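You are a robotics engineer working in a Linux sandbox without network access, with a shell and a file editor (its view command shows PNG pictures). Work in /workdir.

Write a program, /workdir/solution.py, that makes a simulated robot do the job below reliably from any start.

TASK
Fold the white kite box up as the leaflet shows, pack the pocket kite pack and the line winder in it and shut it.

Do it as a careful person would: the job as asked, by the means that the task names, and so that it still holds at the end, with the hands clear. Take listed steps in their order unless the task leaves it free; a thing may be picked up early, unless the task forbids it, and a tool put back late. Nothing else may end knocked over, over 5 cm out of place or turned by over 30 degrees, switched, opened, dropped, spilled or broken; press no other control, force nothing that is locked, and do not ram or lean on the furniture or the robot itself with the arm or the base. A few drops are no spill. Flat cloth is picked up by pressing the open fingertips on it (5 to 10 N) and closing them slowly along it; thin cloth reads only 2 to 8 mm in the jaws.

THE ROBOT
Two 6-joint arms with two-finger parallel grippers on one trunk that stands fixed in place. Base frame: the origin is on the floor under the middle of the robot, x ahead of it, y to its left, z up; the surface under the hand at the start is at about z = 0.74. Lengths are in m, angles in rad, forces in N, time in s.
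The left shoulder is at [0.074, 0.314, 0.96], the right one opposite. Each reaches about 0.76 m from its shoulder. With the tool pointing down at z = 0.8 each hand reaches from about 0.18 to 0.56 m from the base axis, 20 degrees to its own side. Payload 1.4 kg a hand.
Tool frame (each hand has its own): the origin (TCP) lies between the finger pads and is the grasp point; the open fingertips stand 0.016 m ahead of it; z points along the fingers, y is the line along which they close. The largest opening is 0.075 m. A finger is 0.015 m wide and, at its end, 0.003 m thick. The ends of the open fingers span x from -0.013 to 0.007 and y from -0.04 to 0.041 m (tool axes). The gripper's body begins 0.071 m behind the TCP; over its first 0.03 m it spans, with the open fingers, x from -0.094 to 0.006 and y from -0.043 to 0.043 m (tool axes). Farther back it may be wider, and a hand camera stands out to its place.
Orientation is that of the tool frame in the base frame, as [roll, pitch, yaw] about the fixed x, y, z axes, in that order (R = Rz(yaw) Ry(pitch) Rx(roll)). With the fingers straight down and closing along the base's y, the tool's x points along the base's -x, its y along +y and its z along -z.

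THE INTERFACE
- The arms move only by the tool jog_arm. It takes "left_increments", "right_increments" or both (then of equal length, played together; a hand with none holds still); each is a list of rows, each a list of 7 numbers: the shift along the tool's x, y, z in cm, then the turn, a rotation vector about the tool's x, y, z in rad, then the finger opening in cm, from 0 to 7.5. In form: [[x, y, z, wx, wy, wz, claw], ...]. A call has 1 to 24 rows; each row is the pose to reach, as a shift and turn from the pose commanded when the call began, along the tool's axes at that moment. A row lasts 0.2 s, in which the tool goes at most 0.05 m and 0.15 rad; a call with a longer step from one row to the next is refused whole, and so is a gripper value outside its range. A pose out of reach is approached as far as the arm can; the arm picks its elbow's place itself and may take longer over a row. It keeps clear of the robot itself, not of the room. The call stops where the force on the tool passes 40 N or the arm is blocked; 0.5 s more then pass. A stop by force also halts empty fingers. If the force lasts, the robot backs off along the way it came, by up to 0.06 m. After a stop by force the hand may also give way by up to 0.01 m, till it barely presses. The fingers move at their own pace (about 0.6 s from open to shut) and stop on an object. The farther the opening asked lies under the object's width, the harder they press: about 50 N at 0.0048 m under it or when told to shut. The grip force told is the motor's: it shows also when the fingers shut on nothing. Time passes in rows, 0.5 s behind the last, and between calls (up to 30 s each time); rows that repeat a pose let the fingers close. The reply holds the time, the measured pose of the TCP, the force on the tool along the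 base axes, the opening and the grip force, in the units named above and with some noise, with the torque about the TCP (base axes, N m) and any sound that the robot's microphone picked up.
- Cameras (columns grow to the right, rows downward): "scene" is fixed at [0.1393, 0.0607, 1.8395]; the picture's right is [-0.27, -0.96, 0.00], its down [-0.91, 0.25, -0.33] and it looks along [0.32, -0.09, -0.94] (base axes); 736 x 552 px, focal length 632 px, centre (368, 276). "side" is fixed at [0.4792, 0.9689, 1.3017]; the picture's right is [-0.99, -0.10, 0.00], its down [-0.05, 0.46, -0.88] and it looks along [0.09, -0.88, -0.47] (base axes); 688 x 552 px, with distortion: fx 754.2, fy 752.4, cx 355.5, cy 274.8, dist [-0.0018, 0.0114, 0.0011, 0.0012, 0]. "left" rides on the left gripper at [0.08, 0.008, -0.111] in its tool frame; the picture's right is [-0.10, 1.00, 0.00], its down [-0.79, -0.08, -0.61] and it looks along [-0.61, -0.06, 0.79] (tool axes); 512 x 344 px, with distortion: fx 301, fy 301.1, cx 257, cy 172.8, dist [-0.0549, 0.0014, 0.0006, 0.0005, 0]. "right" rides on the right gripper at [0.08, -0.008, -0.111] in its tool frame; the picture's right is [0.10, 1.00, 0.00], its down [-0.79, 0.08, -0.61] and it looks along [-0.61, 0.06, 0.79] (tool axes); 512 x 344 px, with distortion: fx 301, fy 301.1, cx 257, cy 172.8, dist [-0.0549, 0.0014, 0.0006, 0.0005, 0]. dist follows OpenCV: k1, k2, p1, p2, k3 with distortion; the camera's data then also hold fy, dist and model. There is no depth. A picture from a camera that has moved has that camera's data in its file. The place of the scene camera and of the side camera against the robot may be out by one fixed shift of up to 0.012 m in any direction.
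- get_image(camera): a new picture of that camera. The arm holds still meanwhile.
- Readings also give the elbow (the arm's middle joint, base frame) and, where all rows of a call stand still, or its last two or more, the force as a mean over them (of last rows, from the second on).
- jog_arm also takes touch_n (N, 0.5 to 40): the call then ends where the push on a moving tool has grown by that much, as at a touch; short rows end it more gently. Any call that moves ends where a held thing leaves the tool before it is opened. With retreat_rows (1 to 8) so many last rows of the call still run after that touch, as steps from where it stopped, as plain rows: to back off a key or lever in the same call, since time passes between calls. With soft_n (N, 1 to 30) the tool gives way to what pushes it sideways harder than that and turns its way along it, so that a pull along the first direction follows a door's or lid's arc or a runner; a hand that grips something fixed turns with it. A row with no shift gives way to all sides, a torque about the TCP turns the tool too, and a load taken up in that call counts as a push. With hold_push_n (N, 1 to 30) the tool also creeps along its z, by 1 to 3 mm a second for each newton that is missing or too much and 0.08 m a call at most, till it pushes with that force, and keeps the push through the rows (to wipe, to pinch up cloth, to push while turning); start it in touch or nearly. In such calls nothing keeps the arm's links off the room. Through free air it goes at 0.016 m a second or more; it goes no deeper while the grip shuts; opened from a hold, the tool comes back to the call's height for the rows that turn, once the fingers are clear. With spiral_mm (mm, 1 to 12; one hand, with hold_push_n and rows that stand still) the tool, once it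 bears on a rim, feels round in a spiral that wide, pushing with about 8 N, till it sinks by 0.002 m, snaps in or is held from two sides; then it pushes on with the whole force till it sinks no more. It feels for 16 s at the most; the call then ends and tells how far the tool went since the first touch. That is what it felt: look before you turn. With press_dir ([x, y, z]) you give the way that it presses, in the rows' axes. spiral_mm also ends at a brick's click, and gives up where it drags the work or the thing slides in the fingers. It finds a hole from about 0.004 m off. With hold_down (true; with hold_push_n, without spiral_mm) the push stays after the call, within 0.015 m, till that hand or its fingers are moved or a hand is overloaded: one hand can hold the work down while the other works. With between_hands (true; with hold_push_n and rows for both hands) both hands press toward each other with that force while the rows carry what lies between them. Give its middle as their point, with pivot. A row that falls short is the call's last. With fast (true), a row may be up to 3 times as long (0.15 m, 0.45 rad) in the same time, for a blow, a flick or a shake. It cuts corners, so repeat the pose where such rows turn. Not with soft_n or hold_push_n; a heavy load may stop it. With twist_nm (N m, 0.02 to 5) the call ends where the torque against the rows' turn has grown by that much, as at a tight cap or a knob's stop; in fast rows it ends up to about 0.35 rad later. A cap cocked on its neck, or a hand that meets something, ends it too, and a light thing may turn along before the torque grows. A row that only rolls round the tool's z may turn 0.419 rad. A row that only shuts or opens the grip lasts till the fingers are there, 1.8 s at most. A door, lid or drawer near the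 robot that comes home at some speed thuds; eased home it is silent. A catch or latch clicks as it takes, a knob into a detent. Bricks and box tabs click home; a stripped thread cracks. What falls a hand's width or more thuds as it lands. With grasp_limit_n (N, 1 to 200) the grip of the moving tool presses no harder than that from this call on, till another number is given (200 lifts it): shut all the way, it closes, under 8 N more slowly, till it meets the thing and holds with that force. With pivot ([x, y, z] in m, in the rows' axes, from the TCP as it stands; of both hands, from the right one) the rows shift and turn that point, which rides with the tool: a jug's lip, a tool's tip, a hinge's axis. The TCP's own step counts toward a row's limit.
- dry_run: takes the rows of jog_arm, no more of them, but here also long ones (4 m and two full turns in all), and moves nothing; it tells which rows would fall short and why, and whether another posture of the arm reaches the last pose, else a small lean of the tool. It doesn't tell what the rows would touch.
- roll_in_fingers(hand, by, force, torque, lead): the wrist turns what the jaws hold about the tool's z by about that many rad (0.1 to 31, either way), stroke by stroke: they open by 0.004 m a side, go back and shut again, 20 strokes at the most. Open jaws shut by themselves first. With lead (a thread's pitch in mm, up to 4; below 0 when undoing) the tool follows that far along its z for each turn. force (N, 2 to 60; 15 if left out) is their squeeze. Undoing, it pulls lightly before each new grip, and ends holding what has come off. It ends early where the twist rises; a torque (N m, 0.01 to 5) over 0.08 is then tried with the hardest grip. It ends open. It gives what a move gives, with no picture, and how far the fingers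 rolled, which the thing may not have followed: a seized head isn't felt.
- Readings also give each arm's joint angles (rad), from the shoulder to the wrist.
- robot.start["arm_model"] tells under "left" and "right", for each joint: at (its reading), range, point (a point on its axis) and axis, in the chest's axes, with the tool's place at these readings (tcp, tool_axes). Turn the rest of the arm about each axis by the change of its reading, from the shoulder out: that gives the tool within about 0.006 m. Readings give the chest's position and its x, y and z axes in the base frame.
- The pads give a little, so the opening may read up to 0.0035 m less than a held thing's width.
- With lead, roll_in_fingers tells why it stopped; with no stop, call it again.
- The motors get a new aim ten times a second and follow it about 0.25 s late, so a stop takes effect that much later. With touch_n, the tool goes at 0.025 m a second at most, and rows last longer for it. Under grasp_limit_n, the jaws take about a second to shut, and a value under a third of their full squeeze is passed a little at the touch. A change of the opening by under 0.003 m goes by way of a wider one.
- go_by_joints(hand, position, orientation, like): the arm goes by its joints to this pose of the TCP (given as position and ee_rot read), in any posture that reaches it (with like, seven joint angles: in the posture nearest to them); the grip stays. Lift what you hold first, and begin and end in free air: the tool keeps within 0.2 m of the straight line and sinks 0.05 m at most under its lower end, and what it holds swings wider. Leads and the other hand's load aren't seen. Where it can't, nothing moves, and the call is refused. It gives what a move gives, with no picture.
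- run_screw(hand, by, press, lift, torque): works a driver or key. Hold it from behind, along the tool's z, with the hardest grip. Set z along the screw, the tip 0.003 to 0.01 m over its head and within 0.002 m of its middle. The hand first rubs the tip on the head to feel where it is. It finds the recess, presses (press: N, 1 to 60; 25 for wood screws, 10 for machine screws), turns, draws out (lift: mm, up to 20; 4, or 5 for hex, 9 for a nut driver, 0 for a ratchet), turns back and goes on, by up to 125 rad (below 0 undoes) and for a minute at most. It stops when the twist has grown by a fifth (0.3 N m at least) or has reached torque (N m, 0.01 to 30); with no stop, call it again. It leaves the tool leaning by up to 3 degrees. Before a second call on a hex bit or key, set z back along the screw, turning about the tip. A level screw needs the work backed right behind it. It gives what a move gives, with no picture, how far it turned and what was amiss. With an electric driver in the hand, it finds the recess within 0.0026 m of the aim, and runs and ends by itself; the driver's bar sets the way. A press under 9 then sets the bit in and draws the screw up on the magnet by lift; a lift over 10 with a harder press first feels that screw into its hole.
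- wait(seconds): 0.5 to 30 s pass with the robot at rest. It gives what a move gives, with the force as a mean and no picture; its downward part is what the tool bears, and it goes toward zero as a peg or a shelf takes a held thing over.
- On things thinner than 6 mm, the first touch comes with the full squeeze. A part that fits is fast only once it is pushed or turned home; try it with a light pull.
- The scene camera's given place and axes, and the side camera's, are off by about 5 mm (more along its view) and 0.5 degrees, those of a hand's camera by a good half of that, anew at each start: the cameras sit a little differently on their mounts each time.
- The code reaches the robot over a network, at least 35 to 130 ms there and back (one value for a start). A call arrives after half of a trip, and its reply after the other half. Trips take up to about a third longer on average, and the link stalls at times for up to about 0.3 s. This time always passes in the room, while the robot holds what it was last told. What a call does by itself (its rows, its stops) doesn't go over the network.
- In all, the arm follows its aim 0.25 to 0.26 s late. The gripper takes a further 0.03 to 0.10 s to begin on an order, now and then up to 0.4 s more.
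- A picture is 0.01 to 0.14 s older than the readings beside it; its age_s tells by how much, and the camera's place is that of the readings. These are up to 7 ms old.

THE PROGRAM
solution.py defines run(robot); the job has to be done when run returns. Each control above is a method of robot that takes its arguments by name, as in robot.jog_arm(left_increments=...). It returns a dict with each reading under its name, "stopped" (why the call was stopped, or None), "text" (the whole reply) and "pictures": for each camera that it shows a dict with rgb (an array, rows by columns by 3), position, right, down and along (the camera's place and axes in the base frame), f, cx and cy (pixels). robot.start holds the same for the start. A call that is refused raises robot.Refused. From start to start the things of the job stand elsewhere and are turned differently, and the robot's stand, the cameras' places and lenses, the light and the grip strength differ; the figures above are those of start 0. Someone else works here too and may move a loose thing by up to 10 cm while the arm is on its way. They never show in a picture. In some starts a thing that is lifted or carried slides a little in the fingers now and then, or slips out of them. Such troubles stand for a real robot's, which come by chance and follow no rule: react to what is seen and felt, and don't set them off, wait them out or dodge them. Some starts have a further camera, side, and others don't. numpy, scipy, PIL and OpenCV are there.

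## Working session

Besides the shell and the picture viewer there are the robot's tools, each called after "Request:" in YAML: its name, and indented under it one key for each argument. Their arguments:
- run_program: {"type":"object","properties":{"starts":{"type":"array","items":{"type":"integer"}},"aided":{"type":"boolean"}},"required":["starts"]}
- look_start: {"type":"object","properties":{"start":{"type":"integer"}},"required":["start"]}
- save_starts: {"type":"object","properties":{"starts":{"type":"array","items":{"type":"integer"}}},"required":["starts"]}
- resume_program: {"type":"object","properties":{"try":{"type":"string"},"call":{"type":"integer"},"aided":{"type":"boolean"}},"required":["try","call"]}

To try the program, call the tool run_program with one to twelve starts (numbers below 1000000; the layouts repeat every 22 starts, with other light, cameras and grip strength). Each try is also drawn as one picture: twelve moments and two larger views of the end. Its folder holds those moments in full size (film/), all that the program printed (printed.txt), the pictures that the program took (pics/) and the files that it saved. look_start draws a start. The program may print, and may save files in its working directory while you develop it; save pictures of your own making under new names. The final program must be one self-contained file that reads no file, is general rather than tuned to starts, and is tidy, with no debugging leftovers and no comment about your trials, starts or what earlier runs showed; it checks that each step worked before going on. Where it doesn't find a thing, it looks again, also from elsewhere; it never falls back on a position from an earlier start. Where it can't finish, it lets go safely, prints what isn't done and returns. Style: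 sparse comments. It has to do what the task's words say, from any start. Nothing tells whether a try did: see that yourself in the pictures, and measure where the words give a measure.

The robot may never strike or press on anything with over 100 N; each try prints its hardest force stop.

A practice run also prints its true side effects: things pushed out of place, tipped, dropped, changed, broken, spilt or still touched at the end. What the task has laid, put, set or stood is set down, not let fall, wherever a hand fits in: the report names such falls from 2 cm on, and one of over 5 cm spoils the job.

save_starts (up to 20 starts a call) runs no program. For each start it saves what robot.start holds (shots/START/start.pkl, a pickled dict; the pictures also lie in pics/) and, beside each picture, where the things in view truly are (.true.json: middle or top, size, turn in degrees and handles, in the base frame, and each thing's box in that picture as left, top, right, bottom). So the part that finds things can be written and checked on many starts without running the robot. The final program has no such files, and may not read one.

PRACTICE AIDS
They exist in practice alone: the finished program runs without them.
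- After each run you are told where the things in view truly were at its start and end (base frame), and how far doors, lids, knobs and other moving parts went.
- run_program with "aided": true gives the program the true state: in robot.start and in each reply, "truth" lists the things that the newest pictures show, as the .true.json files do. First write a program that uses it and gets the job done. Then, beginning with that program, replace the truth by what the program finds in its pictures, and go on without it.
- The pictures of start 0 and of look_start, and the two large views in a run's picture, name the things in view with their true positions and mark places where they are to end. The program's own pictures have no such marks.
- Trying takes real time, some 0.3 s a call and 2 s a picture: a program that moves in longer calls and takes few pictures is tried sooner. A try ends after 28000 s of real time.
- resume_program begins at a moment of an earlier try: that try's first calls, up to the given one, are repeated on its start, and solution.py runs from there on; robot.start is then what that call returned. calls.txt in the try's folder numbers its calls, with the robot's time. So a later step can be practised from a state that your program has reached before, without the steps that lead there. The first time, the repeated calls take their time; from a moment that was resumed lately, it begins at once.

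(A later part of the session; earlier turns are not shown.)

Request:
run_program:
  starts: [0,1,2,3,4,5,6,7,8,9,10,12]
  aided: true

```text
start 0: the program ran to its end; ended at 367 s after 174 calls; force stops 0; side effects: gift box is still touched; picture: runs/069_start0/film.png
truly, at the start (base frame, m): white kite box middle [0.506, 0.1, 0.741], turned 160.0 degrees; pocket kite pack middle [0.525, 0.366, 0.749], turned 16.0 degrees; white kite box inside top [0.505, 0.096, 0.743], turned 160.0 degrees; line winder middle [0.544, -0.248, 0.748], turned 11.0 degrees; white kite box tuck flap middle [0.42, -0.136, 0.741], turned to -0.0 degrees (shut 90.0, open 0.0); white kite box right front ear middle [0.428, 0.219, 0.741], turned to -0.0 degrees (shut 90.0, open 0.0); white kite box right inner wall middle [0.33, 0.165, 0.741], turned to 0.0 degrees (shut 90.0, open 0.0)
truly, at the end (base frame, m): white kite box middle [0.47, 0.173, 0.741], turned -175.0 degrees; pocket kite pack middle [0.525, 0.366, 0.749], turned 16.0 degrees; white kite box inside top [0.47, 0.169, 0.743], turned -175.0 degrees; line winder middle [0.494, -0.375, 0.748], turned 10.0 degrees; white kite box front wall middle [0.465, 0.232, 0.771], turned to 84.7 degrees (shut 90.0, open 0.0); white kite box back wall middle [0.475, 0.107, 0.77], turned to 71.3 degrees (shut 90.0, open 0.0); white kite box right outer wall middle [0.347, 0.163, 0.742], turned to 0.1 degrees (shut 90.0, open 0.0); white kite box right front ear middle [0.35, 0.228, 0.769], turned to -11.8 degrees (shut 90.0, open 0.0); white kite box right back ear middle [0.36, 0.098, 0.768], turned to -1.2 degrees (shut 90.0, open 0.0); white kite box right wall top middle [0.314, 0.161, 0.742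], turned to -0.0 degrees (shut 90.0, open 0.0); white kite box lid middle [0.477, 0.081, 0.85], turned to 1.2 degrees (shut 90.0, open 0.0); white kite box left front ear middle [0.578, 0.246, 0.769], turned to -11.9 degrees (shut 90.0, open 0.0); white kite box left outer wall middle [0.592, 0.183, 0.742], turned to 0.1 degrees (shut 90.0, open 0.0); white kite box right inner wall middle [0.282, 0.158, 0.742], turned to -0.0 degrees (shut 90.0, open 0.0); white kite box right lid wing middle [0.374, 0.073, 0.851], turned to 0.1 degrees (shut 90.0, open 0.0); white kite box left back ear middle [0.589, 0.116, 0.768], turned to -1.2 degrees (shut 90.0, open 0.0)
truly, parts that move: white kite box tuck flap turns from 90 (shut) to 0 (open) degrees: -0 at the start, -0.4 to 0.7 on the way, -0.3 at the end; white kite box right front ear turns from 90 (shut) to 0 (open) degrees: -0 at the start, -28.2 to 0.2 on the way, -11.8 at the end; white kite box right inner wall turns from 90 (shut) to 0 (open) degrees: 0 at the start, 0 to 0 on the way, -0 at the end; white kite box front wall turns from 90 (shut) to 0 (open) degrees: 0 at the start, 0 to 148.7 on the way, 84.7 at the end; white kite box right outer wall turns from 90 (shut) to 0 (open) degrees: -0 at the start, -0 to 2.1 on the way, 0.1 at the end; white kite box right wall top turns from 90 (shut) to 0 (open) degrees: -0 at the start, -0 to -0 on the way, -0 at the end; white kite box right back ear turns from 90 (shut) to 0 (open) degrees: 0 at the start, -2.9 to 0.2 on the way, -1.2 at the end; white kite box left front ear turns from 90 (shut) to 0 (open) degrees: -0 at the start, -28.2 to 0.1 on the way, -11.9 at the end

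start 1: the program ran to its end; ended at 1027 s after 539 calls; force stops 0; side effects: gift box left side is still touched; gift box left roll is still touched; picture: runs/069_start1/film.png
truly, at the start (base frame, m): white kite box middle [0.491, 0.003, 0.741], turned 115.0 degrees; pocket kite pack middle [0.455, 0.335, 0.749], turned 33.0 degrees; white kite box inside top [0.487, 0.001, 0.743], turned 115.0 degrees; line winder middle [0.341, -0.37, 0.748], turned -158.0 degrees; white kite box lid middle [0.336, -0.068, 0.741], turned to -0.0 degrees (shut 90.0, open 0.0); white kite box tuck flap middle [0.262, -0.101, 0.741], turned to -0.0 degrees (shut 90.0, open 0.0); white kite box left lid wing middle [0.378, -0.162, 0.741], turned to 0.0 degrees (shut 90.0, open 0.0); white kite box right back ear middle [0.366, 0.072, 0.741], turned to 0.0 degrees (shut 90.0, open 0.0); white kite box right lid wing middle [0.292, 0.026, 0.741], turned to 0.0 degrees (shut 90.0, open 0.0); white kite box back wall middle [0.412, -0.033, 0.741], turned to -0.0 degrees (shut 90.0, open 0.0); white kite box right wall top middle [0.426, 0.145, 0.741], turned to 0.0 degrees (shut 90.0, open 0.0); white kite box right inner wall middle [0.412, 0.174, 0.741], turned to 0.0 degrees (shut 90.0, open 0.0); white kite box right outer wall middle [0.44, 0.115, 0.741], turned to -0.0 degrees (shut 90.0, open 0.0); white kite box left back ear middle [0.462, -0.137, 0.741], turned to 0.0 degrees (shut 90.0, open 0.0); white kite box right front ear middle [0.52, 0.143, 0.741], turned to -0.0 degrees (shut 90.0, open 0.0); white kite box left outer wall middle [0.542, -0.109, 0.741], turned to -0.0 degrees (shut 90.0, open 0.0)
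truly, at the end (base frame, m): white kite box middle [0.405, -0.001, 0.741], turned -88.0 degrees; pocket kite pack middle [0.436, 0.009, 0.752], turned -88.0 degrees; white kite box inside top [0.408, -0.001, 0.743], turned -88.0 degrees; line winder middle [0.379, -0.004, 0.751], turned -87.0 degrees; white kite box left wall top middle [0.401, 0.089, 0.801], turned to 81.5 degrees (shut 90.0, open 0.0); white kite box left front ear middle [0.366, 0.087, 0.772], turned to 89.5 degrees (shut 90.0, open 0.0); white kite box left outer wall middle [0.401, 0.092, 0.771], turned to 89.5 degrees (shut 90.0, open 0.0); white kite box left inner wall middle [0.401, 0.085, 0.773], turned to 97.8 degrees (shut 90.0, open 0.0); white kite box left back ear middle [0.436, 0.09, 0.772], turned to 89.4 degrees (shut 90.0, open 0.0); white kite box left lid wing middle [0.447, 0.083, 0.857], turned to 87.3 degrees (shut 90.0, open 0.0); white kite box front wall middle [0.345, -0.004, 0.771], turned to 83.4 degrees (shut 90.0, open 0.0); white kite box back wall middle [0.464, 0.001, 0.771], turned to 83.6 degrees (shut 90.0, open 0.0); white kite box lid middle [0.471, 0.001, 0.855], turned to 2.6 degrees (shut 90.0, open 0.0); white kite box tuck flap middle [0.451, 0.0, 0.92], turned to 71.0 degrees (shut 90.0, open 0.0); white kite box right wall top middle [0.408, -0.092, 0.801], turned to 81.1 degrees (shut 90.0, open 0.0); white kite box right inner wall middle [0.408, -0.088, 0.773], turned to 98.2 degrees (shut 90.0, open 0.0)
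truly, parts that move: white kite box lid turns from 90 (shut) to 0 (open) degrees: -0 at the start, -41.6 to 19.4 on the way, 2.6 at the end; white kite box tuck flap turns from 90 (shut) to 0 (open) degrees: -0 at the start, -1.4 to 128.8 on the way, 71 at the end; white kite box left lid wing turns from 90 (shut) to 0 (open) degrees: 0 at the start, -0.5 to 152.1 on the way, 87.3 at the end; white kite box right back ear turns from 90 (shut) to 0 (open) degrees: 0 at the start, -11.8 to 149.6 on the way, 89.4 at the end; white kite box right lid wing turns from 90 (shut) to 0 (open) degrees: 0 at the start, 0 to 162.4 on the way, 86.3 at the end; white kite box back wall turns from 90 (shut) to 0 (open) degrees: -0 at the start, -0.1 to 141.8 on the way, 83.6 at the end; white kite box right wall top turns from 90 (shut) to 0 (open) degrees: 0 at the start, 0 to 98.8 on the way, 81.1 at the end; white kite box right inner wall turns from 90 (shut) to 0 (open) degrees: 0 at the start, -0.2 to 110.1 on the way, 98.2 at the end

start 2: the program ran to its end; ended at 652 s after 344 calls; force stops 1, the hardest at 40 N; side effects: none; picture: runs/069_start2/film.png
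truly, at the start (base frame, m): white kite box middle [0.501, 0.173, 0.741], turned -176.0 degrees; pocket kite pack middle [0.381, 0.382, 0.749], turned -129.0 degrees; white kite box inside top [0.502, 0.169, 0.743], turned -176.0 degrees; line winder middle [0.36, -0.264, 0.748], turned -124.0 degrees; white kite box right front ear middle [0.381, 0.249, 0.741], turned to -0.0 degrees (shut 90.0, open 0.0); white kite box right lid wing middle [0.411, -0.005, 0.741], turned to 0.0 degrees (shut 90.0, open 0.0); white kite box right back ear middle [0.393, 0.08, 0.741], turned to 0.0 degrees (shut 90.0, open 0.0); white kite box right wall top middle [0.346, 0.162, 0.741], turned to 0.0 degrees (shut 90.0, open 0.0); white kite box right inner wall middle [0.314, 0.159, 0.741], turned to 0.0 degrees (shut 90.0, open 0.0); white kite box right outer wall middle [0.379, 0.164, 0.741], turned to -0.0 degrees (shut 90.0, open 0.0); white kite box front wall middle [0.495, 0.259, 0.741], turned to 0.0 degrees (shut 90.0, open 0.0); white kite box tuck flap middle [0.52, -0.077, 0.741], turned to -0.0 degrees (shut 90.0, open 0.0); white kite box lid middle [0.514, 0.003, 0.741], turned to -0.0 degrees (shut 90.0, open 0.0); white kite box back wall middle [0.508, 0.087, 0.741], turned to -0.0 degrees (shut 90.0, open 0.0); white kite box left front ear middle [0.61, 0.266, 0.741], turned to -0.0 degrees (shut 90.0, open 0.0); white kite box left outer wall middle [0.624, 0.182, 0.741], turned to -0.0 degrees (shut 90.0, open 0.0)
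truly, at the end (base frame, m): white kite box middle [0.407, -0.01, 0.741], turned -89.0 degrees; pocket kite pack middle [0.381, 0.382, 0.749], turned -129.0 degrees; white kite box inside top [0.411, -0.01, 0.743], turned -89.0 degrees; line winder middle [0.372, -0.378, 0.748], turned -124.0 degrees; white kite box right inner wall middle [0.409, -0.112, 0.804], turned to 64.8 degrees (shut 90.0, open 0.0); white kite box right lid wing middle [0.478, -0.112, 0.856], turned to 0.1 degrees (shut 90.0, open 0.0); white kite box right wall top middle [0.41, -0.14, 0.791], turned to 44.8 degrees (shut 90.0, open 0.0); white kite box right front ear middle [0.375, -0.102, 0.771], turned to 85.8 degrees (shut 90.0, open 0.0); white kite box right back ear middle [0.443, -0.101, 0.772], turned to 84.5 degrees (shut 90.0, open 0.0); white kite box right outer wall middle [0.409, -0.122, 0.765], turned to 51.2 degrees (shut 90.0, open 0.0); white kite box lid middle [0.475, -0.008, 0.855], turned to -1.5 degrees (shut 90.0, open 0.0); white kite box front wall middle [0.348, -0.011, 0.771], turned to 85.8 degrees (shut 90.0, open 0.0); white kite box back wall middle [0.466, -0.008, 0.771], turned to 84.6 degrees (shut 90.0, open 0.0); white kite box tuck flap middle [0.485, -0.008, 0.935], turned to -1.1 degrees (shut 90.0, open 0.0); white kite box left lid wing middle [0.473, 0.096, 0.856], turned to 0.1 degrees (shut 90.0, open 0.0); white kite box left back ear middle [0.439, 0.083, 0.772], turned to 85.5 degrees (shut 90.0, open 0.0)
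truly, parts that move: white kite box right front ear turns from 90 (shut) to 0 (open) degrees: -0 at the start, -28.4 to 149.4 on the way, 85.8 at the end; white kite box right lid wing turns from 90 (shut) to 0 (open) degrees: 0 at the start, 0 to 0.1 on the way, 0.1 at the end; white kite box right back ear turns from 90 (shut) to 0 (open) degrees: 0 at the start, -33.3 to 146 on the way, 84.5 at the end; white kite box right wall top turns from 90 (shut) to 0 (open) degrees: 0 at the start, 0 to 85.2 on the way, 44.8 at the end; white kite box right inner wall turns from 90 (shut) to 0 (open) degrees: 0 at the start, -0.1 to 110.9 on the way, 64.8 at the end; white kite box right outer wall turns from 90 (shut) to 0 (open) degrees: -0 at the start, -0.2 to 90.7 on the way, 51.2 at the end; white kite box front wall turns from 90 (shut) to 0 (open) degrees: 0 at the start, 0 to 148.8 on the way, 85.8 at the end; white kite box tuck flap turns from 90 (shut) to 0 (open) degrees: -0 at the start, -2 to 0.9 on the way, -1.1 at the end

start 3: the program ran to its end; ended at 800 s after 432 calls; force stops 1, the hardest at 40 N; side effects: none; picture: runs/069_start3/film.png
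truly, at the start (base frame, m): white kite box middle [0.471, -0.064, 0.741], turned -148.0 degrees; pocket kite pack middle [0.539, 0.297, 0.749], turned -88.0 degrees; white kite box inside top [0.473, -0.068, 0.743], turned -148.0 degrees; line winder middle [0.6, -0.403, 0.748], turned -120.0 degrees; white kite box right lid wing middle [0.476, -0.265, 0.741], turned to 0.0 degrees (shut 90.0, open 0.0); white kite box right inner wall middle [0.312, -0.165, 0.741], turned to 0.0 degrees (shut 90.0, open 0.0); white kite box right back ear middle [0.42, -0.197, 0.741], turned to 0.0 degrees (shut 90.0, open 0.0); white kite box right wall top middle [0.34, -0.148, 0.741], turned to 0.0 degrees (shut 90.0, open 0.0)
truly, at the end (base frame, m): white kite box middle [0.412, -0.041, 0.741], turned -78.0 degrees; pocket kite pack middle [0.497, 0.371, 0.749], turned -87.0 degrees; white kite box inside top [0.416, -0.04, 0.743], turned -78.0 degrees; line winder middle [0.491, -0.395, 0.748], turned -121.0 degrees; white kite box left lid wing middle [0.459, 0.075, 0.855], turned to -0.5 degrees (shut 90.0, open 0.0); white kite box left inner wall middle [0.381, 0.106, 0.816], turned to 19.5 degrees (shut 90.0, open 0.0); white kite box left wall top middle [0.383, 0.093, 0.787], turned to 1.3 degrees (shut 90.0, open 0.0); white kite box left back ear middle [0.427, 0.056, 0.772], turned to 85.8 degrees (shut 90.0, open 0.0); white kite box left front ear middle [0.363, 0.042, 0.769], turned to 87.4 degrees (shut 90.0, open 0.0); white kite box left outer wall middle [0.388, 0.07, 0.763], turned to 45.9 degrees (shut 90.0, open 0.0); white kite box lid middle [0.48, -0.026, 0.855], turned to -1.6 degrees (shut 90.0, open 0.0); white kite box back wall middle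 [0.47, -0.029, 0.771], turned to 84.2 degrees (shut 90.0, open 0.0); white kite box front wall middle [0.357, -0.053, 0.771], turned to 91.2 degrees (shut 90.0, open 0.0); white kite box tuck flap middle [0.49, -0.024, 0.935], turned to -0.6 degrees (shut 90.0, open 0.0); white kite box right wall top middle [0.431, -0.129, 0.801], turned to 89.0 degrees (shut 90.0, open 0.0); white kite box right inner wall middle [0.43, -0.125, 0.772], turned to 90.3 degrees (shut 90.0, open 0.0)
truly, parts that move: white kite box right lid wing turns from 90 (shut) to 0 (open) degrees: 0 at the start, 0 to 0.1 on the way, 0.1 at the end; white kite box right inner wall turns from 90 (shut) to 0 (open) degrees: 0 at the start, -0.5 to 110.6 on the way, 90.3 at the end; white kite box right back ear turns from 90 (shut) to 0 (open) degrees: 0 at the start, -13.3 to 151.9 on the way, 89.4 at the end; white kite box right wall top turns from 90 (shut) to 0 (open) degrees: 0 at the start, -1.7 to 98 on the way, 89 at the end; white kite box left front ear turns from 90 (shut) to 0 (open) degrees: -0 at the start, -29.3 to 151.2 on the way, 87.4 at the end; white kite box left outer wall turns from 90 (shut) to 0 (open) degrees: -0 at the start, -0.2 to 90.5 on the way, 45.9 at the end; white kite box left wall top turns from 90 (shut) to 0 (open) degrees: 0 at the start, -2 to 11.9 on the way, 1.3 at the end; white kite box front wall turns from 90 (shut) to 0 (open) degrees: 0 at the start, 0 to 149 on the way, 91.2 at the end

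start 4: the program ran to its end; ended at 855 s after 452 calls; force stops 0; side effects: none; picture: runs/069_start4/film.png
truly, at the start (base frame, m): white kite box middle [0.513, 0.078, 0.741], turned 20.0 degrees; pocket kite pack middle [0.412, 0.502, 0.749], turned 44.0 degrees; white kite box inside top [0.511, 0.081, 0.743], turned 20.0 degrees; line winder middle [0.557, -0.159, 0.748], turned 125.0 degrees; white kite box left lid wing middle [0.356, 0.203, 0.741], turned to 0.0 degrees (shut 90.0, open 0.0); white kite box left back ear middle [0.376, 0.117, 0.741], turned to 0.0 degrees (shut 90.0, open 0.0); white kite box lid middle [0.454, 0.238, 0.741], turned to -0.0 degrees (shut 90.0, open 0.0); white kite box tuck flap middle [0.426, 0.313, 0.741], turned to -0.0 degrees (shut 90.0, open 0.0); white kite box back wall middle [0.483, 0.158, 0.741], turned to -0.0 degrees (shut 90.0, open 0.0); white kite box left outer wall middle [0.397, 0.035, 0.741], turned to -0.0 degrees (shut 90.0, open 0.0); white kite box left wall top middle [0.366, 0.024, 0.741], turned to 0.0 degrees (shut 90.0, open 0.0); white kite box left inner wall middle [0.336, 0.013, 0.741], turned to 0.0 degrees (shut 90.0, open 0.0); white kite box right lid wing middle [0.551, 0.274, 0.741], turned to 0.0 degrees (shut 90.0, open 0.0); white kite box right back ear middle [0.591, 0.197, 0.741], turned to 0.0 degrees (shut 90.0, open 0.0); white kite box left front ear middle [0.434, -0.042, 0.741], turned to -0.0 degrees (shut 90.0, open 0.0); white kite box front wall middle [0.542, -0.003, 0.741], turned to 0.0 degrees (shut 90.0, open 0.0)
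truly, at the end (base frame, m): white kite box middle [0.407, -0.02, 0.741], turned -88.0 degrees; pocket kite pack middle [0.412, 0.502, 0.749], turned 44.0 degrees; white kite box inside top [0.411, -0.02, 0.743], turned -88.0 degrees; line winder middle [0.495, -0.381, 0.748], turned 124.0 degrees; white kite box left inner wall middle [0.403, 0.081, 0.803], turned to 60.8 degrees (shut 90.0, open 0.0); white kite box left lid wing middle [0.468, 0.086, 0.856], turned to 0.1 degrees (shut 90.0, open 0.0); white kite box left wall top middle [0.402, 0.109, 0.791], turned to 50.8 degrees (shut 90.0, open 0.0); white kite box left front ear middle [0.37, 0.07, 0.771], turned to 86.5 degrees (shut 90.0, open 0.0); white kite box left back ear middle [0.437, 0.073, 0.771], turned to 86.4 degrees (shut 90.0, open 0.0); white kite box left outer wall middle [0.403, 0.092, 0.765], turned to 51.9 degrees (shut 90.0, open 0.0); white kite box lid middle [0.472, -0.017, 0.855], turned to -0.9 degrees (shut 90.0, open 0.0); white kite box tuck flap middle [0.479, -0.017, 0.936], turned to -0.9 degrees (shut 90.0, open 0.0); white kite box front wall middle [0.349, -0.022, 0.771], turned to 86.2 degrees (shut 90.0, open 0.0); white kite box back wall middle [0.465, -0.018, 0.771], turned to 86.3 degrees (shut 90.0, open 0.0); white kite box right lid wing middle [0.476, -0.121, 0.856], turned to 0.0 degrees (shut 90.0, open 0.0); white kite box right wall top middle [0.41, -0.11, 0.801], turned to 80.8 degrees (shut 90.0, open 0.0)
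truly, parts that move: white kite box left lid wing turns from 90 (shut) to 0 (open) degrees: 0 at the start, 0 to 0.1 on the way, 0.1 at the end; white kite box left back ear turns from 90 (shut) to 0 (open) degrees: 0 at the start, -43 to 149.1 on the way, 86.4 at the end; white kite box lid turns from 90 (shut) to 0 (open) degrees: -0 at the start, -11.6 to 4.1 on the way, -0.9 at the end; white kite box tuck flap turns from 90 (shut) to 0 (open) degrees: -0 at the start, -3.2 to 0.8 on the way, -0.9 at the end; white kite box back wall turns from 90 (shut) to 0 (open) degrees: -0 at the start, -0 to 152.4 on the way, 86.3 at the end; white kite box left outer wall turns from 90 (shut) to 0 (open) degrees: -0 at the start, -0.2 to 90.4 on the way, 51.9 at the end; white kite box left wall top turns from 90 (shut) to 0 (open) degrees: 0 at the start, -1.8 to 98.4 on the way, 50.8 at the end; white kite box left inner wall turns from 90 (shut) to 0 (open) degrees: 0 at the start, -0.4 to 111.7 on the way, 60.8 at the end

start 5: the program ran to its end; ended at 449 s after 226 calls; force stops 2, the hardest at 40 N; side effects: gift box is still touched; picture: runs/069_start5/film.png
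truly, at the start (base frame, m): white kite box middle [0.469, -0.062, 0.741], turned 14.0 degrees; pocket kite pack middle [0.368, 0.363, 0.749], turned -12.0 degrees; white kite box inside top [0.468, -0.059, 0.743], turned 14.0 degrees; line winder middle [0.439, -0.333, 0.748], turned -47.0 degrees; white kite box left lid wing middle [0.326, 0.078, 0.741], turned to 0.0 degrees (shut 90.0, open 0.0); white kite box tuck flap middle [0.407, 0.181, 0.741], turned to -0.0 degrees (shut 90.0, open 0.0); white kite box lid middle [0.427, 0.103, 0.741], turned to -0.0 degrees (shut 90.0, open 0.0); white kite box left back ear middle [0.337, -0.008, 0.741], turned to 0.0 degrees (shut 90.0, open 0.0); white kite box left inner wall middle [0.286, -0.108, 0.741], turned to 0.0 degrees (shut 90.0, open 0.0); white kite box left wall top middle [0.318, -0.101, 0.741], turned to 0.0 degrees (shut 90.0, open 0.0); white kite box left outer wall middle [0.35, -0.092, 0.741], turned to -0.0 degrees (shut 90.0, open 0.0); white kite box left front ear middle [0.378, -0.173, 0.741], turned to -0.0 degrees (shut 90.0, open 0.0); white kite box back wall middle [0.448, 0.021, 0.741], turned to -0.0 degrees (shut 90.0, open 0.0); white kite box right lid wing middle [0.527, 0.129, 0.741], turned to 0.0 degrees (shut 90.0, open 0.0); white kite box front wall middle [0.49, -0.146, 0.741], turned to 0.0 degrees (shut 90.0, open 0.0); white kite box right back ear middle [0.56, 0.048, 0.741], turned to 0.0 degrees (shut 90.0, open 0.0)
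truly, at the end (base frame, m): white kite box middle [0.474, 0.142, 0.741], turned 175.0 degrees; pocket kite pack middle [0.368, 0.363, 0.749], turned -12.0 degrees; white kite box inside top [0.474, 0.138, 0.743], turned 175.0 degrees; line winder middle [0.43, -0.379, 0.748], turned -47.0 degrees; white kite box front wall middle [0.479, 0.201, 0.771], turned to 84.5 degrees (shut 90.0, open 0.0); white kite box back wall middle [0.468, 0.078, 0.77], turned to 75.5 degrees (shut 90.0, open 0.0); white kite box right outer wall middle [0.351, 0.153, 0.742], turned to 0.1 degrees (shut 90.0, open 0.0); white kite box right front ear middle [0.366, 0.217, 0.769], turned to -12.8 degrees (shut 90.0, open 0.0); white kite box right back ear middle [0.354, 0.089, 0.769], turned to -1.0 degrees (shut 90.0, open 0.0); white kite box right wall top middle [0.319, 0.156, 0.742], turned to -0.1 degrees (shut 90.0, open 0.0); white kite box lid middle [0.466, 0.058, 0.852], turned to 1.3 degrees (shut 90.0, open 0.0); white kite box right lid wing middle [0.363, 0.068, 0.853], turned to 0.1 degrees (shut 90.0, open 0.0); white kite box left front ear middle [0.594, 0.196, 0.769], turned to -12.8 degrees (shut 90.0, open 0.0); white kite box left outer wall middle [0.596, 0.131, 0.742], turned to 0.1 degrees (shut 90.0, open 0.0); white kite box right inner wall middle [0.287, 0.159, 0.742], turned to 0.1 degrees (shut 90.0, open 0.0); white kite box left back ear middle [0.583, 0.068, 0.769], turned to -1.0 degrees (shut 90.0, open 0.0)
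truly, parts that move: white kite box left lid wing turns from 90 (shut) to 0 (open) degrees: 0 at the start, 0 to 0.2 on the way, 0.1 at the end; white kite box tuck flap turns from 90 (shut) to 0 (open) degrees: -0 at the start, -0 to 0.4 on the way, 0.4 at the end; white kite box lid turns from 90 (shut) to 0 (open) degrees: -0 at the start, -0.5 to 4.4 on the way, 1.3 at the end; white kite box left back ear turns from 90 (shut) to 0 (open) degrees: 0 at the start, -7.9 to 0.3 on the way, -1 at the end; white kite box left inner wall turns from 90 (shut) to 0 (open) degrees: 0 at the start, 0 to 0.2 on the way, 0.1 at the end; white kite box left wall top turns from 90 (shut) to 0 (open) degrees: 0 at the start, -0.2 to 0 on the way, -0.1 at the end; white kite box left outer wall turns from 90 (shut) to 0 (open) degrees: -0 at the start, -0 to 2.9 on the way, 0.1 at the end; white kite box left front ear turns from 90 (shut) to 0 (open) degrees: -0 at the start, -29.6 to 0.5 on the way, -12.8 at the end

start 6: the program ran to its end; ended at 789 s after 418 calls; force stops 0; side effects: none; picture: runs/069_start6/film.png
truly, at the start (base frame, m): white kite box middle [0.448, -0.01, 0.741], turned -98.0 degrees; pocket kite pack middle [0.464, 0.352, 0.749], turned 8.0 degrees; white kite box inside top [0.452, -0.01, 0.743], turned -98.0 degrees; line winder middle [0.512, -0.401, 0.748], turned -127.0 degrees; white kite box right front ear middle [0.348, -0.111, 0.741], turned to -0.0 degrees (shut 90.0, open 0.0); white kite box right wall top middle [0.426, -0.164, 0.741], turned to 0.0 degrees (shut 90.0, open 0.0); white kite box right inner wall middle [0.421, -0.196, 0.741], turned to 0.0 degrees (shut 90.0, open 0.0); white kite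 box right outer wall middle [0.43, -0.132, 0.741], turned to -0.0 degrees (shut 90.0, open 0.0); white kite box front wall middle [0.363, 0.002, 0.741], turned to 0.0 degrees (shut 90.0, open 0.0); white kite box right back ear middle [0.515, -0.136, 0.741], turned to 0.0 degrees (shut 90.0, open 0.0); white kite box back wall middle [0.533, -0.022, 0.741], turned to -0.0 degrees (shut 90.0, open 0.0); white kite box left front ear middle [0.38, 0.116, 0.741], turned to -0.0 degrees (shut 90.0, open 0.0); white kite box right lid wing middle [0.603, -0.137, 0.741], turned to 0.0 degrees (shut 90.0, open 0.0); white kite box left outer wall middle [0.465, 0.112, 0.741], turned to -0.0 degrees (shut 90.0, open 0.0); white kite box lid middle [0.617, -0.034, 0.741], turned to -0.0 degrees (shut 90.0, open 0.0); white kite box left inner wall middle [0.475, 0.176, 0.741], turned to 0.0 degrees (shut 90.0, open 0.0)
truly, at the end (base frame, m): white kite box middle [0.401, 0.002, 0.741], turned -89.0 degrees; pocket kite pack middle [0.464, 0.352, 0.749], turned 8.0 degrees; white kite box inside top [0.405, 0.002, 0.743], turned -89.0 degrees; line winder middle [0.512, -0.401, 0.748], turned -127.0 degrees; white kite box left wall top middle [0.399, 0.092, 0.802], turned to 69.7 degrees (shut 90.0, open 0.0); white kite box left lid wing middle [0.463, 0.107, 0.856], turned to 0.3 degrees (shut 90.0, open 0.0); white kite box left inner wall middle [0.4, 0.088, 0.774], turned to 108.6 degrees (shut 90.0, open 0.0); white kite box left outer wall middle [0.399, 0.095, 0.771], turned to 89.8 degrees (shut 90.0, open 0.0); white kite box left front ear middle [0.366, 0.091, 0.771], turned to 89.5 degrees (shut 90.0, open 0.0); white kite box left back ear middle [0.433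, 0.093, 0.771], turned to 89.5 degrees (shut 90.0, open 0.0); white kite box lid middle [0.465, 0.003, 0.855], turned to -1.1 degrees (shut 90.0, open 0.0); white kite box tuck flap middle [0.472, 0.003, 0.936], turned to -0.4 degrees (shut 90.0, open 0.0); white kite box front wall middle [0.343, 0.001, 0.771], turned to 86.6 degrees (shut 90.0, open 0.0); white kite box back wall middle [0.459, 0.003, 0.771], turned to 86.6 degrees (shut 90.0, open 0.0); white kite box right wall top middle [0.402, -0.088, 0.801], turned to 82.1 degrees (shut 90.0, open 0.0); white kite box right lid wing middle [0.467, -0.101, 0.856], turned to 0.1 degrees (shut 90.0, open 0.0)
truly, parts that move: white kite box right front ear turns from 90 (shut) to 0 (open) degrees: -0 at the start, -30.3 to 150.8 on the way, 89.5 at the end; white kite box right wall top turns from 90 (shut) to 0 (open) degrees: 0 at the start, -1.8 to 97.9 on the way, 82.1 at the end; white kite box right inner wall turns from 90 (shut) to 0 (open) degrees: 0 at the start, -0.2 to 110 on the way, 97.1 at the end; white kite box right outer wall turns from 90 (shut) to 0 (open) degrees: -0 at the start, -0.2 to 90.5 on the way, 89.5 at the end; white kite box front wall turns from 90 (shut) to 0 (open) degrees: 0 at the start, 0 to 149.3 on the way, 86.6 at the end; white kite box right back ear turns from 90 (shut) to 0 (open) degrees: 0 at the start, -13.8 to 148.5 on the way, 89.5 at the end; white kite box back wall turns from 90 (shut) to 0 (open) degrees: -0 at the start, -0.1 to 142.8 on the way, 86.6 at the end; white kite box left front ear turns from 90 (shut) to 0 (open) degrees: -0 at the start, -30.3 to 149.7 on the way, 89.5 at the end

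start 7: the program ran to its end; ended at 858 s after 450 calls; force stops 0; side effects: none; picture: runs/069_start7/film.png
truly, at the start (base frame, m): white kite box middle [0.418, 0.08, 0.741], turned -43.0 degrees; pocket kite pack middle [0.583, 0.446, 0.749], turned 68.0 degrees; white kite box inside top [0.421, 0.083, 0.743], turned -43.0 degrees; line winder middle [0.431, -0.178, 0.748], turned -129.0 degrees; white kite box front wall middle [0.36, 0.017, 0.741], turned to 0.0 degrees (shut 90.0, open 0.0); white kite box left front ear middle [0.277, 0.096, 0.741], turned to -0.0 degrees (shut 90.0, open 0.0); white kite box right front ear middle [0.445, -0.06, 0.741], turned to -0.0 degrees (shut 90.0, open 0.0); white kite box left outer wall middle [0.328, 0.164, 0.741], turned to -0.0 degrees (shut 90.0, open 0.0); white kite box right outer wall middle [0.508, -0.004, 0.741], turned to -0.0 degrees (shut 90.0, open 0.0); white kite box left wall top middle [0.304, 0.186, 0.741], turned to -0.0 degrees (shut 90.0, open 0.0); white kite box right wall top middle [0.532, -0.026, 0.741], turned to 0.0 degrees (shut 90.0, open 0.0); white kite box left inner wall middle [0.281, 0.208, 0.741], turned to 0.0 degrees (shut 90.0, open 0.0); white kite box right inner wall middle [0.556, -0.048, 0.741], turned to 0.0 degrees (shut 90.0, open 0.0); white kite box back wall middle [0.477, 0.143, 0.741], turned to -0.0 degrees (shut 90.0, open 0.0); white kite box left back ear middle [0.392, 0.22, 0.741], turned to 0.0 degrees (shut 90.0, open 0.0); white kite box right back ear middle [0.56, 0.064, 0.741], turned to 0.0 degrees (shut 90.0, open 0.0)
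truly, at the end (base frame, m): white kite box middle [0.404, 0.001, 0.741], turned -90.0 degrees; pocket kite pack middle [0.487, 0.434, 0.749], turned 70.0 degrees; white kite box inside top [0.408, 0.001, 0.743], turned -90.0 degrees; line winder middle [0.434, -0.376, 0.748], turned -129.0 degrees; white kite box left inner wall middle [0.404, 0.101, 0.802], turned to 62.3 degrees (shut 90.0, open 0.0); white kite box left lid wing middle [0.468, 0.105, 0.856], turned to 0.2 degrees (shut 90.0, open 0.0); white kite box left wall top middle [0.404, 0.13, 0.791], turned to 50.7 degrees (shut 90.0, open 0.0); white kite box left front ear middle [0.371, 0.092, 0.771], turned to 87.9 degrees (shut 90.0, open 0.0); white kite box left back ear middle [0.437, 0.093, 0.771], turned to 86.0 degrees (shut 90.0, open 0.0); white kite box left outer wall middle [0.404, 0.113, 0.765], turned to 51.8 degrees (shut 90.0, open 0.0); white kite box lid middle [0.469, 0.001, 0.855], turned to -1.4 degrees (shut 90.0, open 0.0); white kite box tuck flap middle [0.476, 0.001, 0.936], turned to -0.6 degrees (shut 90.0, open 0.0); white kite box front wall middle [0.346, 0.001, 0.771], turned to 86.4 degrees (shut 90.0, open 0.0); white kite box back wall middle [0.462, 0.001, 0.771], turned to 86.6 degrees (shut 90.0, open 0.0); white kite box right lid wing middle [0.469, -0.103, 0.856], turned to 0.2 degrees (shut 90.0, open 0.0); white kite box right wall top middle [0.404, -0.089, 0.801], turned to 82.6 degrees (shut 90.0, open 0.0)
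truly, parts that move: white kite box front wall turns from 90 (shut) to 0 (open) degrees: 0 at the start, 0 to 149.5 on the way, 86.4 at the end; white kite box left front ear turns from 90 (shut) to 0 (open) degrees: -0 at the start, -31.2 to 151.5 on the way, 87.9 at the end; white kite box right front ear turns from 90 (shut) to 0 (open) degrees: -0 at the start, -31.2 to 150.9 on the way, 89.5 at the end; white kite box left outer wall turns from 90 (shut) to 0 (open) degrees: -0 at the start, -0.3 to 90.4 on the way, 51.8 at the end; white kite box right outer wall turns from 90 (shut) to 0 (open) degrees: -0 at the start, -0.3 to 90.5 on the way, 89.5 at the end; white kite box left wall top turns from 90 (shut) to 0 (open) degrees: -0 at the start, -1.7 to 97.8 on the way, 50.7 at the end; white kite box right wall top turns from 90 (shut) to 0 (open) degrees: 0 at the start, -0.2 to 97.9 on the way, 82.6 at the end; white kite box left inner wall turns from 90 (shut) to 0 (open) degrees: 0 at the start, -0.4 to 110.7 on the way, 62.3 at the end

start 8: the program ran to its end; ended at 834 s after 440 calls; force stops 2, the hardest at 40 N; side effects: none; picture: runs/069_start8/film.png
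truly, at the start (base frame, m): white kite box middle [0.46, -0.092, 0.741], turned -180.0 degrees; pocket kite pack middle [0.373, 0.3, 0.749], turned 114.0 degrees; white kite box inside top [0.46, -0.096, 0.743], turned -180.0 degrees; line winder middle [0.396, -0.495, 0.748], turned -19.0 degrees; white kite box right lid wing middle [0.358, -0.264, 0.741], turned to 0.0 degrees (shut 90.0, open 0.0); white kite box right back ear middle [0.346, -0.178, 0.741], turned to 0.0 degrees (shut 90.0, open 0.0); white kite box right front ear middle [0.345, -0.008, 0.741], turned to -0.0 degrees (shut 90.0, open 0.0); white kite box right inner wall middle [0.272, -0.093, 0.741], turned to -0.0 degrees (shut 90.0, open 0.0); white kite box right wall top middle [0.304, -0.093, 0.741], turned to -0.0 degrees (shut 90.0, open 0.0); white kite box lid middle [0.461, -0.263, 0.741], turned to -0.0 degrees (shut 90.0, open 0.0); white kite box right outer wall middle [0.337, -0.093, 0.741], turned to -0.0 degrees (shut 90.0, open 0.0); white kite box back wall middle [0.461, -0.178, 0.741], turned to -0.0 degrees (shut 90.0, open 0.0); white kite box tuck flap middle [0.462, -0.343, 0.741], turned to -0.0 degrees (shut 90.0, open 0.0); white kite box front wall middle [0.459, -0.006, 0.741], turned to 0.0 degrees (shut 90.0, open 0.0); white kite box left lid wing middle [0.565, -0.263, 0.741], turned to 0.0 degrees (shut 90.0, open 0.0); white kite box left back ear middle [0.576, -0.176, 0.741], turned to 0.0 degrees (shut 90.0, open 0.0)
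truly, at the end (base frame, m): white kite box middle [0.412, 0.003, 0.741], turned -90.0 degrees; pocket kite pack middle [0.436, 0.022, 0.752], turned -88.0 degrees; white kite box inside top [0.416, 0.003, 0.743], turned -90.0 degrees; line winder middle [0.396, -0.495, 0.748], turned -19.0 degrees; white kite box right lid wing middle [0.476, -0.101, 0.856], turned to 0.1 degrees (shut 90.0, open 0.0); white kite box right wall top middle [0.412, -0.087, 0.801], turned to 84.2 degrees (shut 90.0, open 0.0); white kite box right outer wall middle [0.412, -0.091, 0.771], turned to 89.5 degrees (shut 90.0, open 0.0); white kite box right front ear middle [0.379, -0.087, 0.771], turned to 89.5 degrees (shut 90.0, open 0.0); white kite box right back ear middle [0.445, -0.087, 0.771], turned to 89.5 degrees (shut 90.0, open 0.0); white kite box right inner wall middle [0.412, -0.084, 0.772], turned to 95.1 degrees (shut 90.0, open 0.0)
truly, parts that move: white kite box right lid wing turns from 90 (shut) to 0 (open) degrees: 0 at the start, 0 to 0.2 on the way, 0.1 at the end; white kite box right back ear turns from 90 (shut) to 0 (open) degrees: 0 at the start, -40.6 to 150.6 on the way, 89.5 at the end; white kite box right front ear turns from 90 (shut) to 0 (open) degrees: -0 at the start, -28.6 to 151.9 on the way, 89.5 at the end; white kite box right inner wall turns from 90 (shut) to 0 (open) degrees: -0 at the start, -0.3 to 98.7 on the way, 95.1 at the end; white kite box right wall top turns from 90 (shut) to 0 (open) degrees: -0 at the start, -0 to 98.9 on the way, 84.2 at the end; white kite box lid turns from 90 (shut) to 0 (open) degrees: -0 at the start, -10.8 to 4.1 on the way, -1.1 at the end; white kite box right outer wall turns from 90 (shut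) to 0 (open) degrees: -0 at the start, -0.2 to 90.5 on the way, 89.5 at the end; white kite box back wall turns from 90 (shut) to 0 (open) degrees: -0 at the start, -0 to 151.7 on the way, 86.7 at the end

start 9: the program ran to its end; ended at 793 s after 420 calls; force stops 2, the hardest at 40 N; side effects: none; picture: runs/069_start9/film.png
truly, at the start (base frame, m): white kite box middle [0.503, 0.064, 0.741], turned 177.0 degrees; pocket kite pack middle [0.536, 0.404, 0.749], turned -58.0 degrees; white kite box inside top [0.503, 0.06, 0.743], turned 177.0 degrees; line winder middle [0.378, -0.269, 0.748], turned -20.0 degrees; white kite box right lid wing middle [0.392, -0.102, 0.741], turned to 0.0 degrees (shut 90.0, open 0.0); white kite box right back ear middle [0.385, -0.015, 0.741], turned to 0.0 degrees (shut 90.0, open 0.0); white kite box right inner wall middle [0.315, 0.073, 0.741], turned to 0.0 degrees (shut 90.0, open 0.0); white kite box right wall top middle [0.348, 0.071, 0.741], turned to 0.0 degrees (shut 90.0, open 0.0); white kite box right outer wall middle [0.38, 0.07, 0.741], turned to -0.0 degrees (shut 90.0, open 0.0); white kite box lid middle [0.495, -0.106, 0.741], turned to -0.0 degrees (shut 90.0, open 0.0); white kite box back wall middle [0.499, -0.022, 0.741], turned to -0.0 degrees (shut 90.0, open 0.0); white kite box tuck flap middle [0.492, -0.187, 0.741], turned to -0.0 degrees (shut 90.0, open 0.0); white kite box right front ear middle [0.393, 0.154, 0.741], turned to -0.0 degrees (shut 90.0, open 0.0); white kite box front wall middle [0.507, 0.15, 0.741], turned to 0.0 degrees (shut 90.0, open 0.0); white kite box left lid wing middle [0.599, -0.112, 0.741], turned to 0.0 degrees (shut 90.0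, open 0.0); white kite box left back ear middle [0.614, -0.026, 0.741], turned to 0.0 degrees (shut 90.0, open 0.0)
truly, at the end (base frame, m): white kite box middle [0.414, -0.044, 0.741], turned -93.0 degrees; pocket kite pack middle [0.499, 0.39, 0.749], turned -59.0 degrees; white kite box inside top [0.418, -0.045, 0.743], turned -93.0 degrees; line winder middle [0.39, -0.378, 0.748], turned -20.0 degrees; white kite box left lid wing middle [0.484, 0.056, 0.856], turned to 0.1 degrees (shut 90.0, open 0.0); white kite box left back ear middle [0.452, 0.046, 0.771], turned to 85.5 degrees (shut 90.0, open 0.0); white kite box left front ear middle [0.388, 0.051, 0.769], turned to 81.5 degrees (shut 90.0, open 0.0); white kite box left inner wall middle [0.422, 0.101, 0.781], turned to 92.5 degrees (shut 90.0, open 0.0); white kite box lid middle [0.478, -0.048, 0.855], turned to -1.2 degrees (shut 90.0, open 0.0); white kite box left outer wall middle [0.42, 0.078, 0.747], turned to 10.1 degrees (shut 90.0, open 0.0); white kite box left wall top middle [0.422, 0.11, 0.753], turned to 12.4 degrees (shut 90.0, open 0.0); white kite box back wall middle [0.472, -0.048, 0.771], turned to 86.6 degrees (shut 90.0, open 0.0); white kite box front wall middle [0.358, -0.041, 0.771], turned to 91.3 degrees (shut 90.0, open 0.0); white kite box tuck flap middle [0.485, -0.048, 0.936], turned to -0.6 degrees (shut 90.0, open 0.0); white kite box right lid wing middle [0.472, -0.151, 0.856], turned to 0.1 degrees (shut 90.0, open 0.0); white kite box right wall top middle [0.409, -0.134, 0.801], turned to 81.1 degrees (shut 90.0, open 0.0)
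truly, parts that move: white kite box right lid wing turns from 90 (shut) to 0 (open) degrees: 0 at the start, 0 to 0.1 on the way, 0.1 at the end; white kite box right back ear turns from 90 (shut) to 0 (open) degrees: 0 at the start, -11.9 to 149.1 on the way, 89.5 at the end; white kite box right inner wall turns from 90 (shut) to 0 (open) degrees: 0 at the start, -0.7 to 110.6 on the way, 98.1 at the end; white kite box right wall top turns from 90 (shut) to 0 (open) degrees: 0 at the start, 0 to 98 on the way, 81.1 at the end; white kite box right outer wall turns from 90 (shut) to 0 (open) degrees: -0 at the start, -0.2 to 90.9 on the way, 89.6 at the end; white kite box lid turns from 90 (shut) to 0 (open) degrees: -0 at the start, -2.6 to 4 on the way, -1.2 at the end; white kite box back wall turns from 90 (shut) to 0 (open) degrees: -0 at the start, -0 to 141.8 on the way, 86.6 at the end; white kite box tuck flap turns from 90 (shut) to 0 (open) degrees: -0 at the start, -0.6 to 0.1 on the way, -0.6 at the end

start 10: the program ran to its end; ended at 744 s after 382 calls; force stops 4, the hardest at 40 N; side effects: gift box right side is still touched; gift box right inner is still touched; gift box left inner is still touched; picture: runs/069_start10/film.png
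truly, at the start (base frame, m): white kite box middle [0.371, 0.007, 0.741], turned -63.0 degrees; pocket kite pack middle [0.413, 0.308, 0.749], turned 164.0 degrees; white kite box inside top [0.374, 0.008, 0.743], turned -63.0 degrees; line winder middle [0.348, -0.284, 0.748], turned 105.0 degrees; white kite box front wall middle [0.295, -0.033, 0.741], turned to 0.0 degrees (shut 90.0, open 0.0); white kite box right front ear middle [0.349, -0.134, 0.741], turned to -0.0 degrees (shut 90.0, open 0.0); white kite box left front ear middle [0.243, 0.07, 0.741], turned to -0.0 degrees (shut 90.0, open 0.0); white kite box right outer wall middle [0.427, -0.103, 0.741], turned to -0.0 degrees (shut 90.0, open 0.0); white kite box right wall top middle [0.443, -0.132, 0.741], turned to 0.0 degrees (shut 90.0, open 0.0); white kite box right inner wall middle [0.457, -0.16, 0.741], turned to 0.0 degrees (shut 90.0, open 0.0); white kite box left outer wall middle [0.314, 0.116, 0.741], turned to -0.0 degrees (shut 90.0, open 0.0); white kite box back wall middle [0.447, 0.046, 0.741], turned to -0.0 degrees (shut 90.0, open 0.0); white kite box left wall top middle [0.299, 0.145, 0.741], turned to 0.0 degrees (shut 90.0, open 0.0); white kite box right back ear middle [0.499, -0.056, 0.741], turned to 0.0 degrees (shut 90.0, open 0.0); white kite box left inner wall middle [0.284, 0.174, 0.741], turned to 0.0 degrees (shut 90.0, open 0.0); white kite box left back ear middle [0.393, 0.148, 0.741], turned to 0.0 degrees (shut 90.0, open 0.0)
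truly, at the end (base frame, m): white kite box middle [0.325, -0.19, 0.889], turned -35.0 degrees; pocket kite pack middle [0.427, 0.375, 0.749], turned 164.0 degrees; white kite box inside top [0.328, -0.186, 0.889], turned -35.0 degrees; line winder middle [0.376, -0.381, 0.748], turned 105.0 degrees; white kite box right front ear middle [0.378, -0.257, 0.945], turned to 88.0 degrees (shut 90.0, open 0.0); white kite box right wall top middle [0.406, -0.225, 0.965], turned to 46.8 degrees (shut 90.0, open 0.0); white kite box right inner wall middle [0.383, -0.213, 0.949], turned to 78.8 degrees (shut 90.0, open 0.0); white kite box right outer wall middle [0.404, -0.234, 0.934], turned to 82.7 degrees (shut 90.0, open 0.0); white kite box front wall middle [0.29, -0.226, 0.933], turned to 82.3 degrees (shut 90.0, open 0.0); white kite box right lid wing middle [0.454, -0.155, 0.995], turned to -0.0 degrees (shut 90.0, open 0.0); white kite box back wall middle [0.361, -0.134, 0.901], turned to 82.2 degrees (shut 90.0, open 0.0); white kite box lid middle [0.37, -0.097, 0.976], turned to -1.3 degrees (shut 90.0, open 0.0); white kite box left front ear middle [0.23, -0.155, 0.912], turned to 84.3 degrees (shut 90.0, open 0.0); white kite box left back ear middle [0.273, -0.102, 0.893], turned to 88.3 degrees (shut 90.0, open 0.0); white kite box tuck flap middle [0.378, -0.061, 1.048], turned to -1.2 degrees (shut 90.0, open 0.0); white kite box left outer wall middle [0.226, -0.12, 0.869], turned to 3.8 degrees (shut 90.0, open 0.0)
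truly, parts that move: white kite box front wall turns from 90 (shut) to 0 (open) degrees: 0 at the start, 0 to 148.7 on the way, 82.3 at the end; white kite box right front ear turns from 90 (shut) to 0 (open) degrees: -0 at the start, -28.1 to 147.6 on the way, 88 at the end; white kite box left front ear turns from 90 (shut) to 0 (open) degrees: -0 at the start, -28.1 to 149.4 on the way, 84.3 at the end; white kite box right outer wall turns from 90 (shut) to 0 (open) degrees: -0 at the start, -0.3 to 92.7 on the way, 82.7 at the end; white kite box right wall top turns from 90 (shut) to 0 (open) degrees: 0 at the start, -3.3 to 81.6 on the way, 46.8 at the end; white kite box right inner wall turns from 90 (shut) to 0 (open) degrees: 0 at the start, -0.8 to 112.1 on the way, 78.8 at the end; white kite box left outer wall turns from 90 (shut) to 0 (open) degrees: -0 at the start, -0.1 to 3.8 on the way, 3.8 at the end; white kite box back wall turns from 90 (shut) to 0 (open) degrees: -0 at the start, -0.1 to 151.5 on the way, 82.2 at the end

start 12: the program ran to its end; ended at 692 s after 358 calls; force stops 0; side effects: none; picture: runs/069_start12/film.png
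truly, at the start (base frame, m): white kite box middle [0.419, 0.295, 0.741], turned -152.0 degrees; pocket kite pack middle [0.415, 0.524, 0.749], turned 44.0 degrees; white kite box inside top [0.421, 0.291, 0.743], turned -152.0 degrees; line winder middle [0.345, -0.173, 0.748], turned 155.0 degrees; white kite box right front ear middle [0.278, 0.315, 0.741], turned to -0.0 degrees (shut 90.0, open 0.0); white kite box front wall middle [0.378, 0.37, 0.741], turned to 0.0 degrees (shut 90.0, open 0.0); white kite box right outer wall middle [0.311, 0.236, 0.741], turned to -0.0 degrees (shut 90.0, open 0.0); white kite box right wall top middle [0.282, 0.221, 0.741], turned to 0.0 degrees (shut 90.0, open 0.0); white kite box right inner wall middle [0.253, 0.206, 0.741], turned to 0.0 degrees (shut 90.0, open 0.0); white kite box left front ear middle [0.48, 0.424, 0.741], turned to -0.0 degrees (shut 90.0, open 0.0); white kite box right back ear middle [0.358, 0.166, 0.741], turned to 0.0 degrees (shut 90.0, open 0.0); white kite box back wall middle [0.46, 0.219, 0.741], turned to -0.0 degrees (shut 90.0, open 0.0); white kite box left outer wall middle [0.527, 0.353, 0.741], turned to -0.0 degrees (shut 90.0, open 0.0); white kite box left wall top middle [0.556, 0.369, 0.741], turned to 0.0 degrees (shut 90.0, open 0.0); white kite box left back ear middle [0.56, 0.275, 0.741], turned to 0.0 degrees (shut 90.0, open 0.0); white kite box left inner wall middle [0.585, 0.384, 0.741], turned to 0.0 degrees (shut 90.0, open 0.0)
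truly, at the end (base frame, m): white kite box middle [0.39, -0.024, 0.741], turned -90.0 degrees; pocket kite pack middle [0.475, 0.536, 0.749], turned 43.0 degrees; white kite box inside top [0.394, -0.024, 0.743], turned -90.0 degrees; line winder middle [0.361, -0.372, 0.748], turned 155.0 degrees; white kite box right inner wall middle [0.39, -0.135, 0.823], turned to 19.5 degrees (shut 90.0, open 0.0); white kite box right lid wing middle [0.48, -0.128, 0.851], turned to 0.0 degrees (shut 90.0, open 0.0); white kite box right wall top middle [0.39, -0.149, 0.794], turned to 42.2 degrees (shut 90.0, open 0.0); white kite box right back ear middle [0.43, -0.114, 0.776], turned to 89.5 degrees (shut 90.0, open 0.0); white kite box lid middle [0.48, -0.025, 0.85], turned to -1.1 degrees (shut 90.0, open 0.0); white kite box right outer wall middle [0.39, -0.134, 0.766], turned to 56.6 degrees (shut 90.0, open 0.0); white kite box right front ear middle [0.349, -0.119, 0.775], turned to 77.5 degrees (shut 90.0, open 0.0); white kite box back wall middle [0.455, -0.024, 0.77], turned to 73.3 degrees (shut 90.0, open 0.0); white kite box front wall middle [0.326, -0.024, 0.77], turned to 74.9 degrees (shut 90.0, open 0.0); white kite box tuck flap middle [0.506, -0.025, 0.927], turned to -0.9 degrees (shut 90.0, open 0.0); white kite box left back ear middle [0.431, 0.066, 0.776], turned to 90.0 degrees (shut 90.0, open 0.0); white kite box left lid wing middle [0.481, 0.079, 0.851], turned to 0.1 degrees (shut 90.0, open 0.0)
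truly, parts that move: white kite box right front ear turns from 90 (shut) to 0 (open) degrees: -0 at the start, -30.3 to 149.1 on the way, 77.5 at the end; white kite box front wall turns from 90 (shut) to 0 (open) degrees: 0 at the start, 0 to 149.2 on the way, 74.9 at the end; white kite box right outer wall turns from 90 (shut) to 0 (open) degrees: -0 at the start, -0.3 to 107.1 on the way, 56.6 at the end; white kite box right wall top turns from 90 (shut) to 0 (open) degrees: 0 at the start, -0.1 to 77.5 on the way, 42.2 at the end; white kite box right inner wall turns from 90 (shut) to 0 (open) degrees: 0 at the start, -0.5 to 41.7 on the way, 19.5 at the end; white kite box left front ear turns from 90 (shut) to 0 (open) degrees: -0 at the start, -30.3 to 148.1 on the way, 80.4 at the end; white kite box right back ear turns from 90 (shut) to 0 (open) degrees: 0 at the start, -27.8 to 150.9 on the way, 89.5 at the end; white kite box back wall turns from 90 (shut) to 0 (open) degrees: -0 at the start, -0 to 148.2 on the way, 73.3 at the end
```

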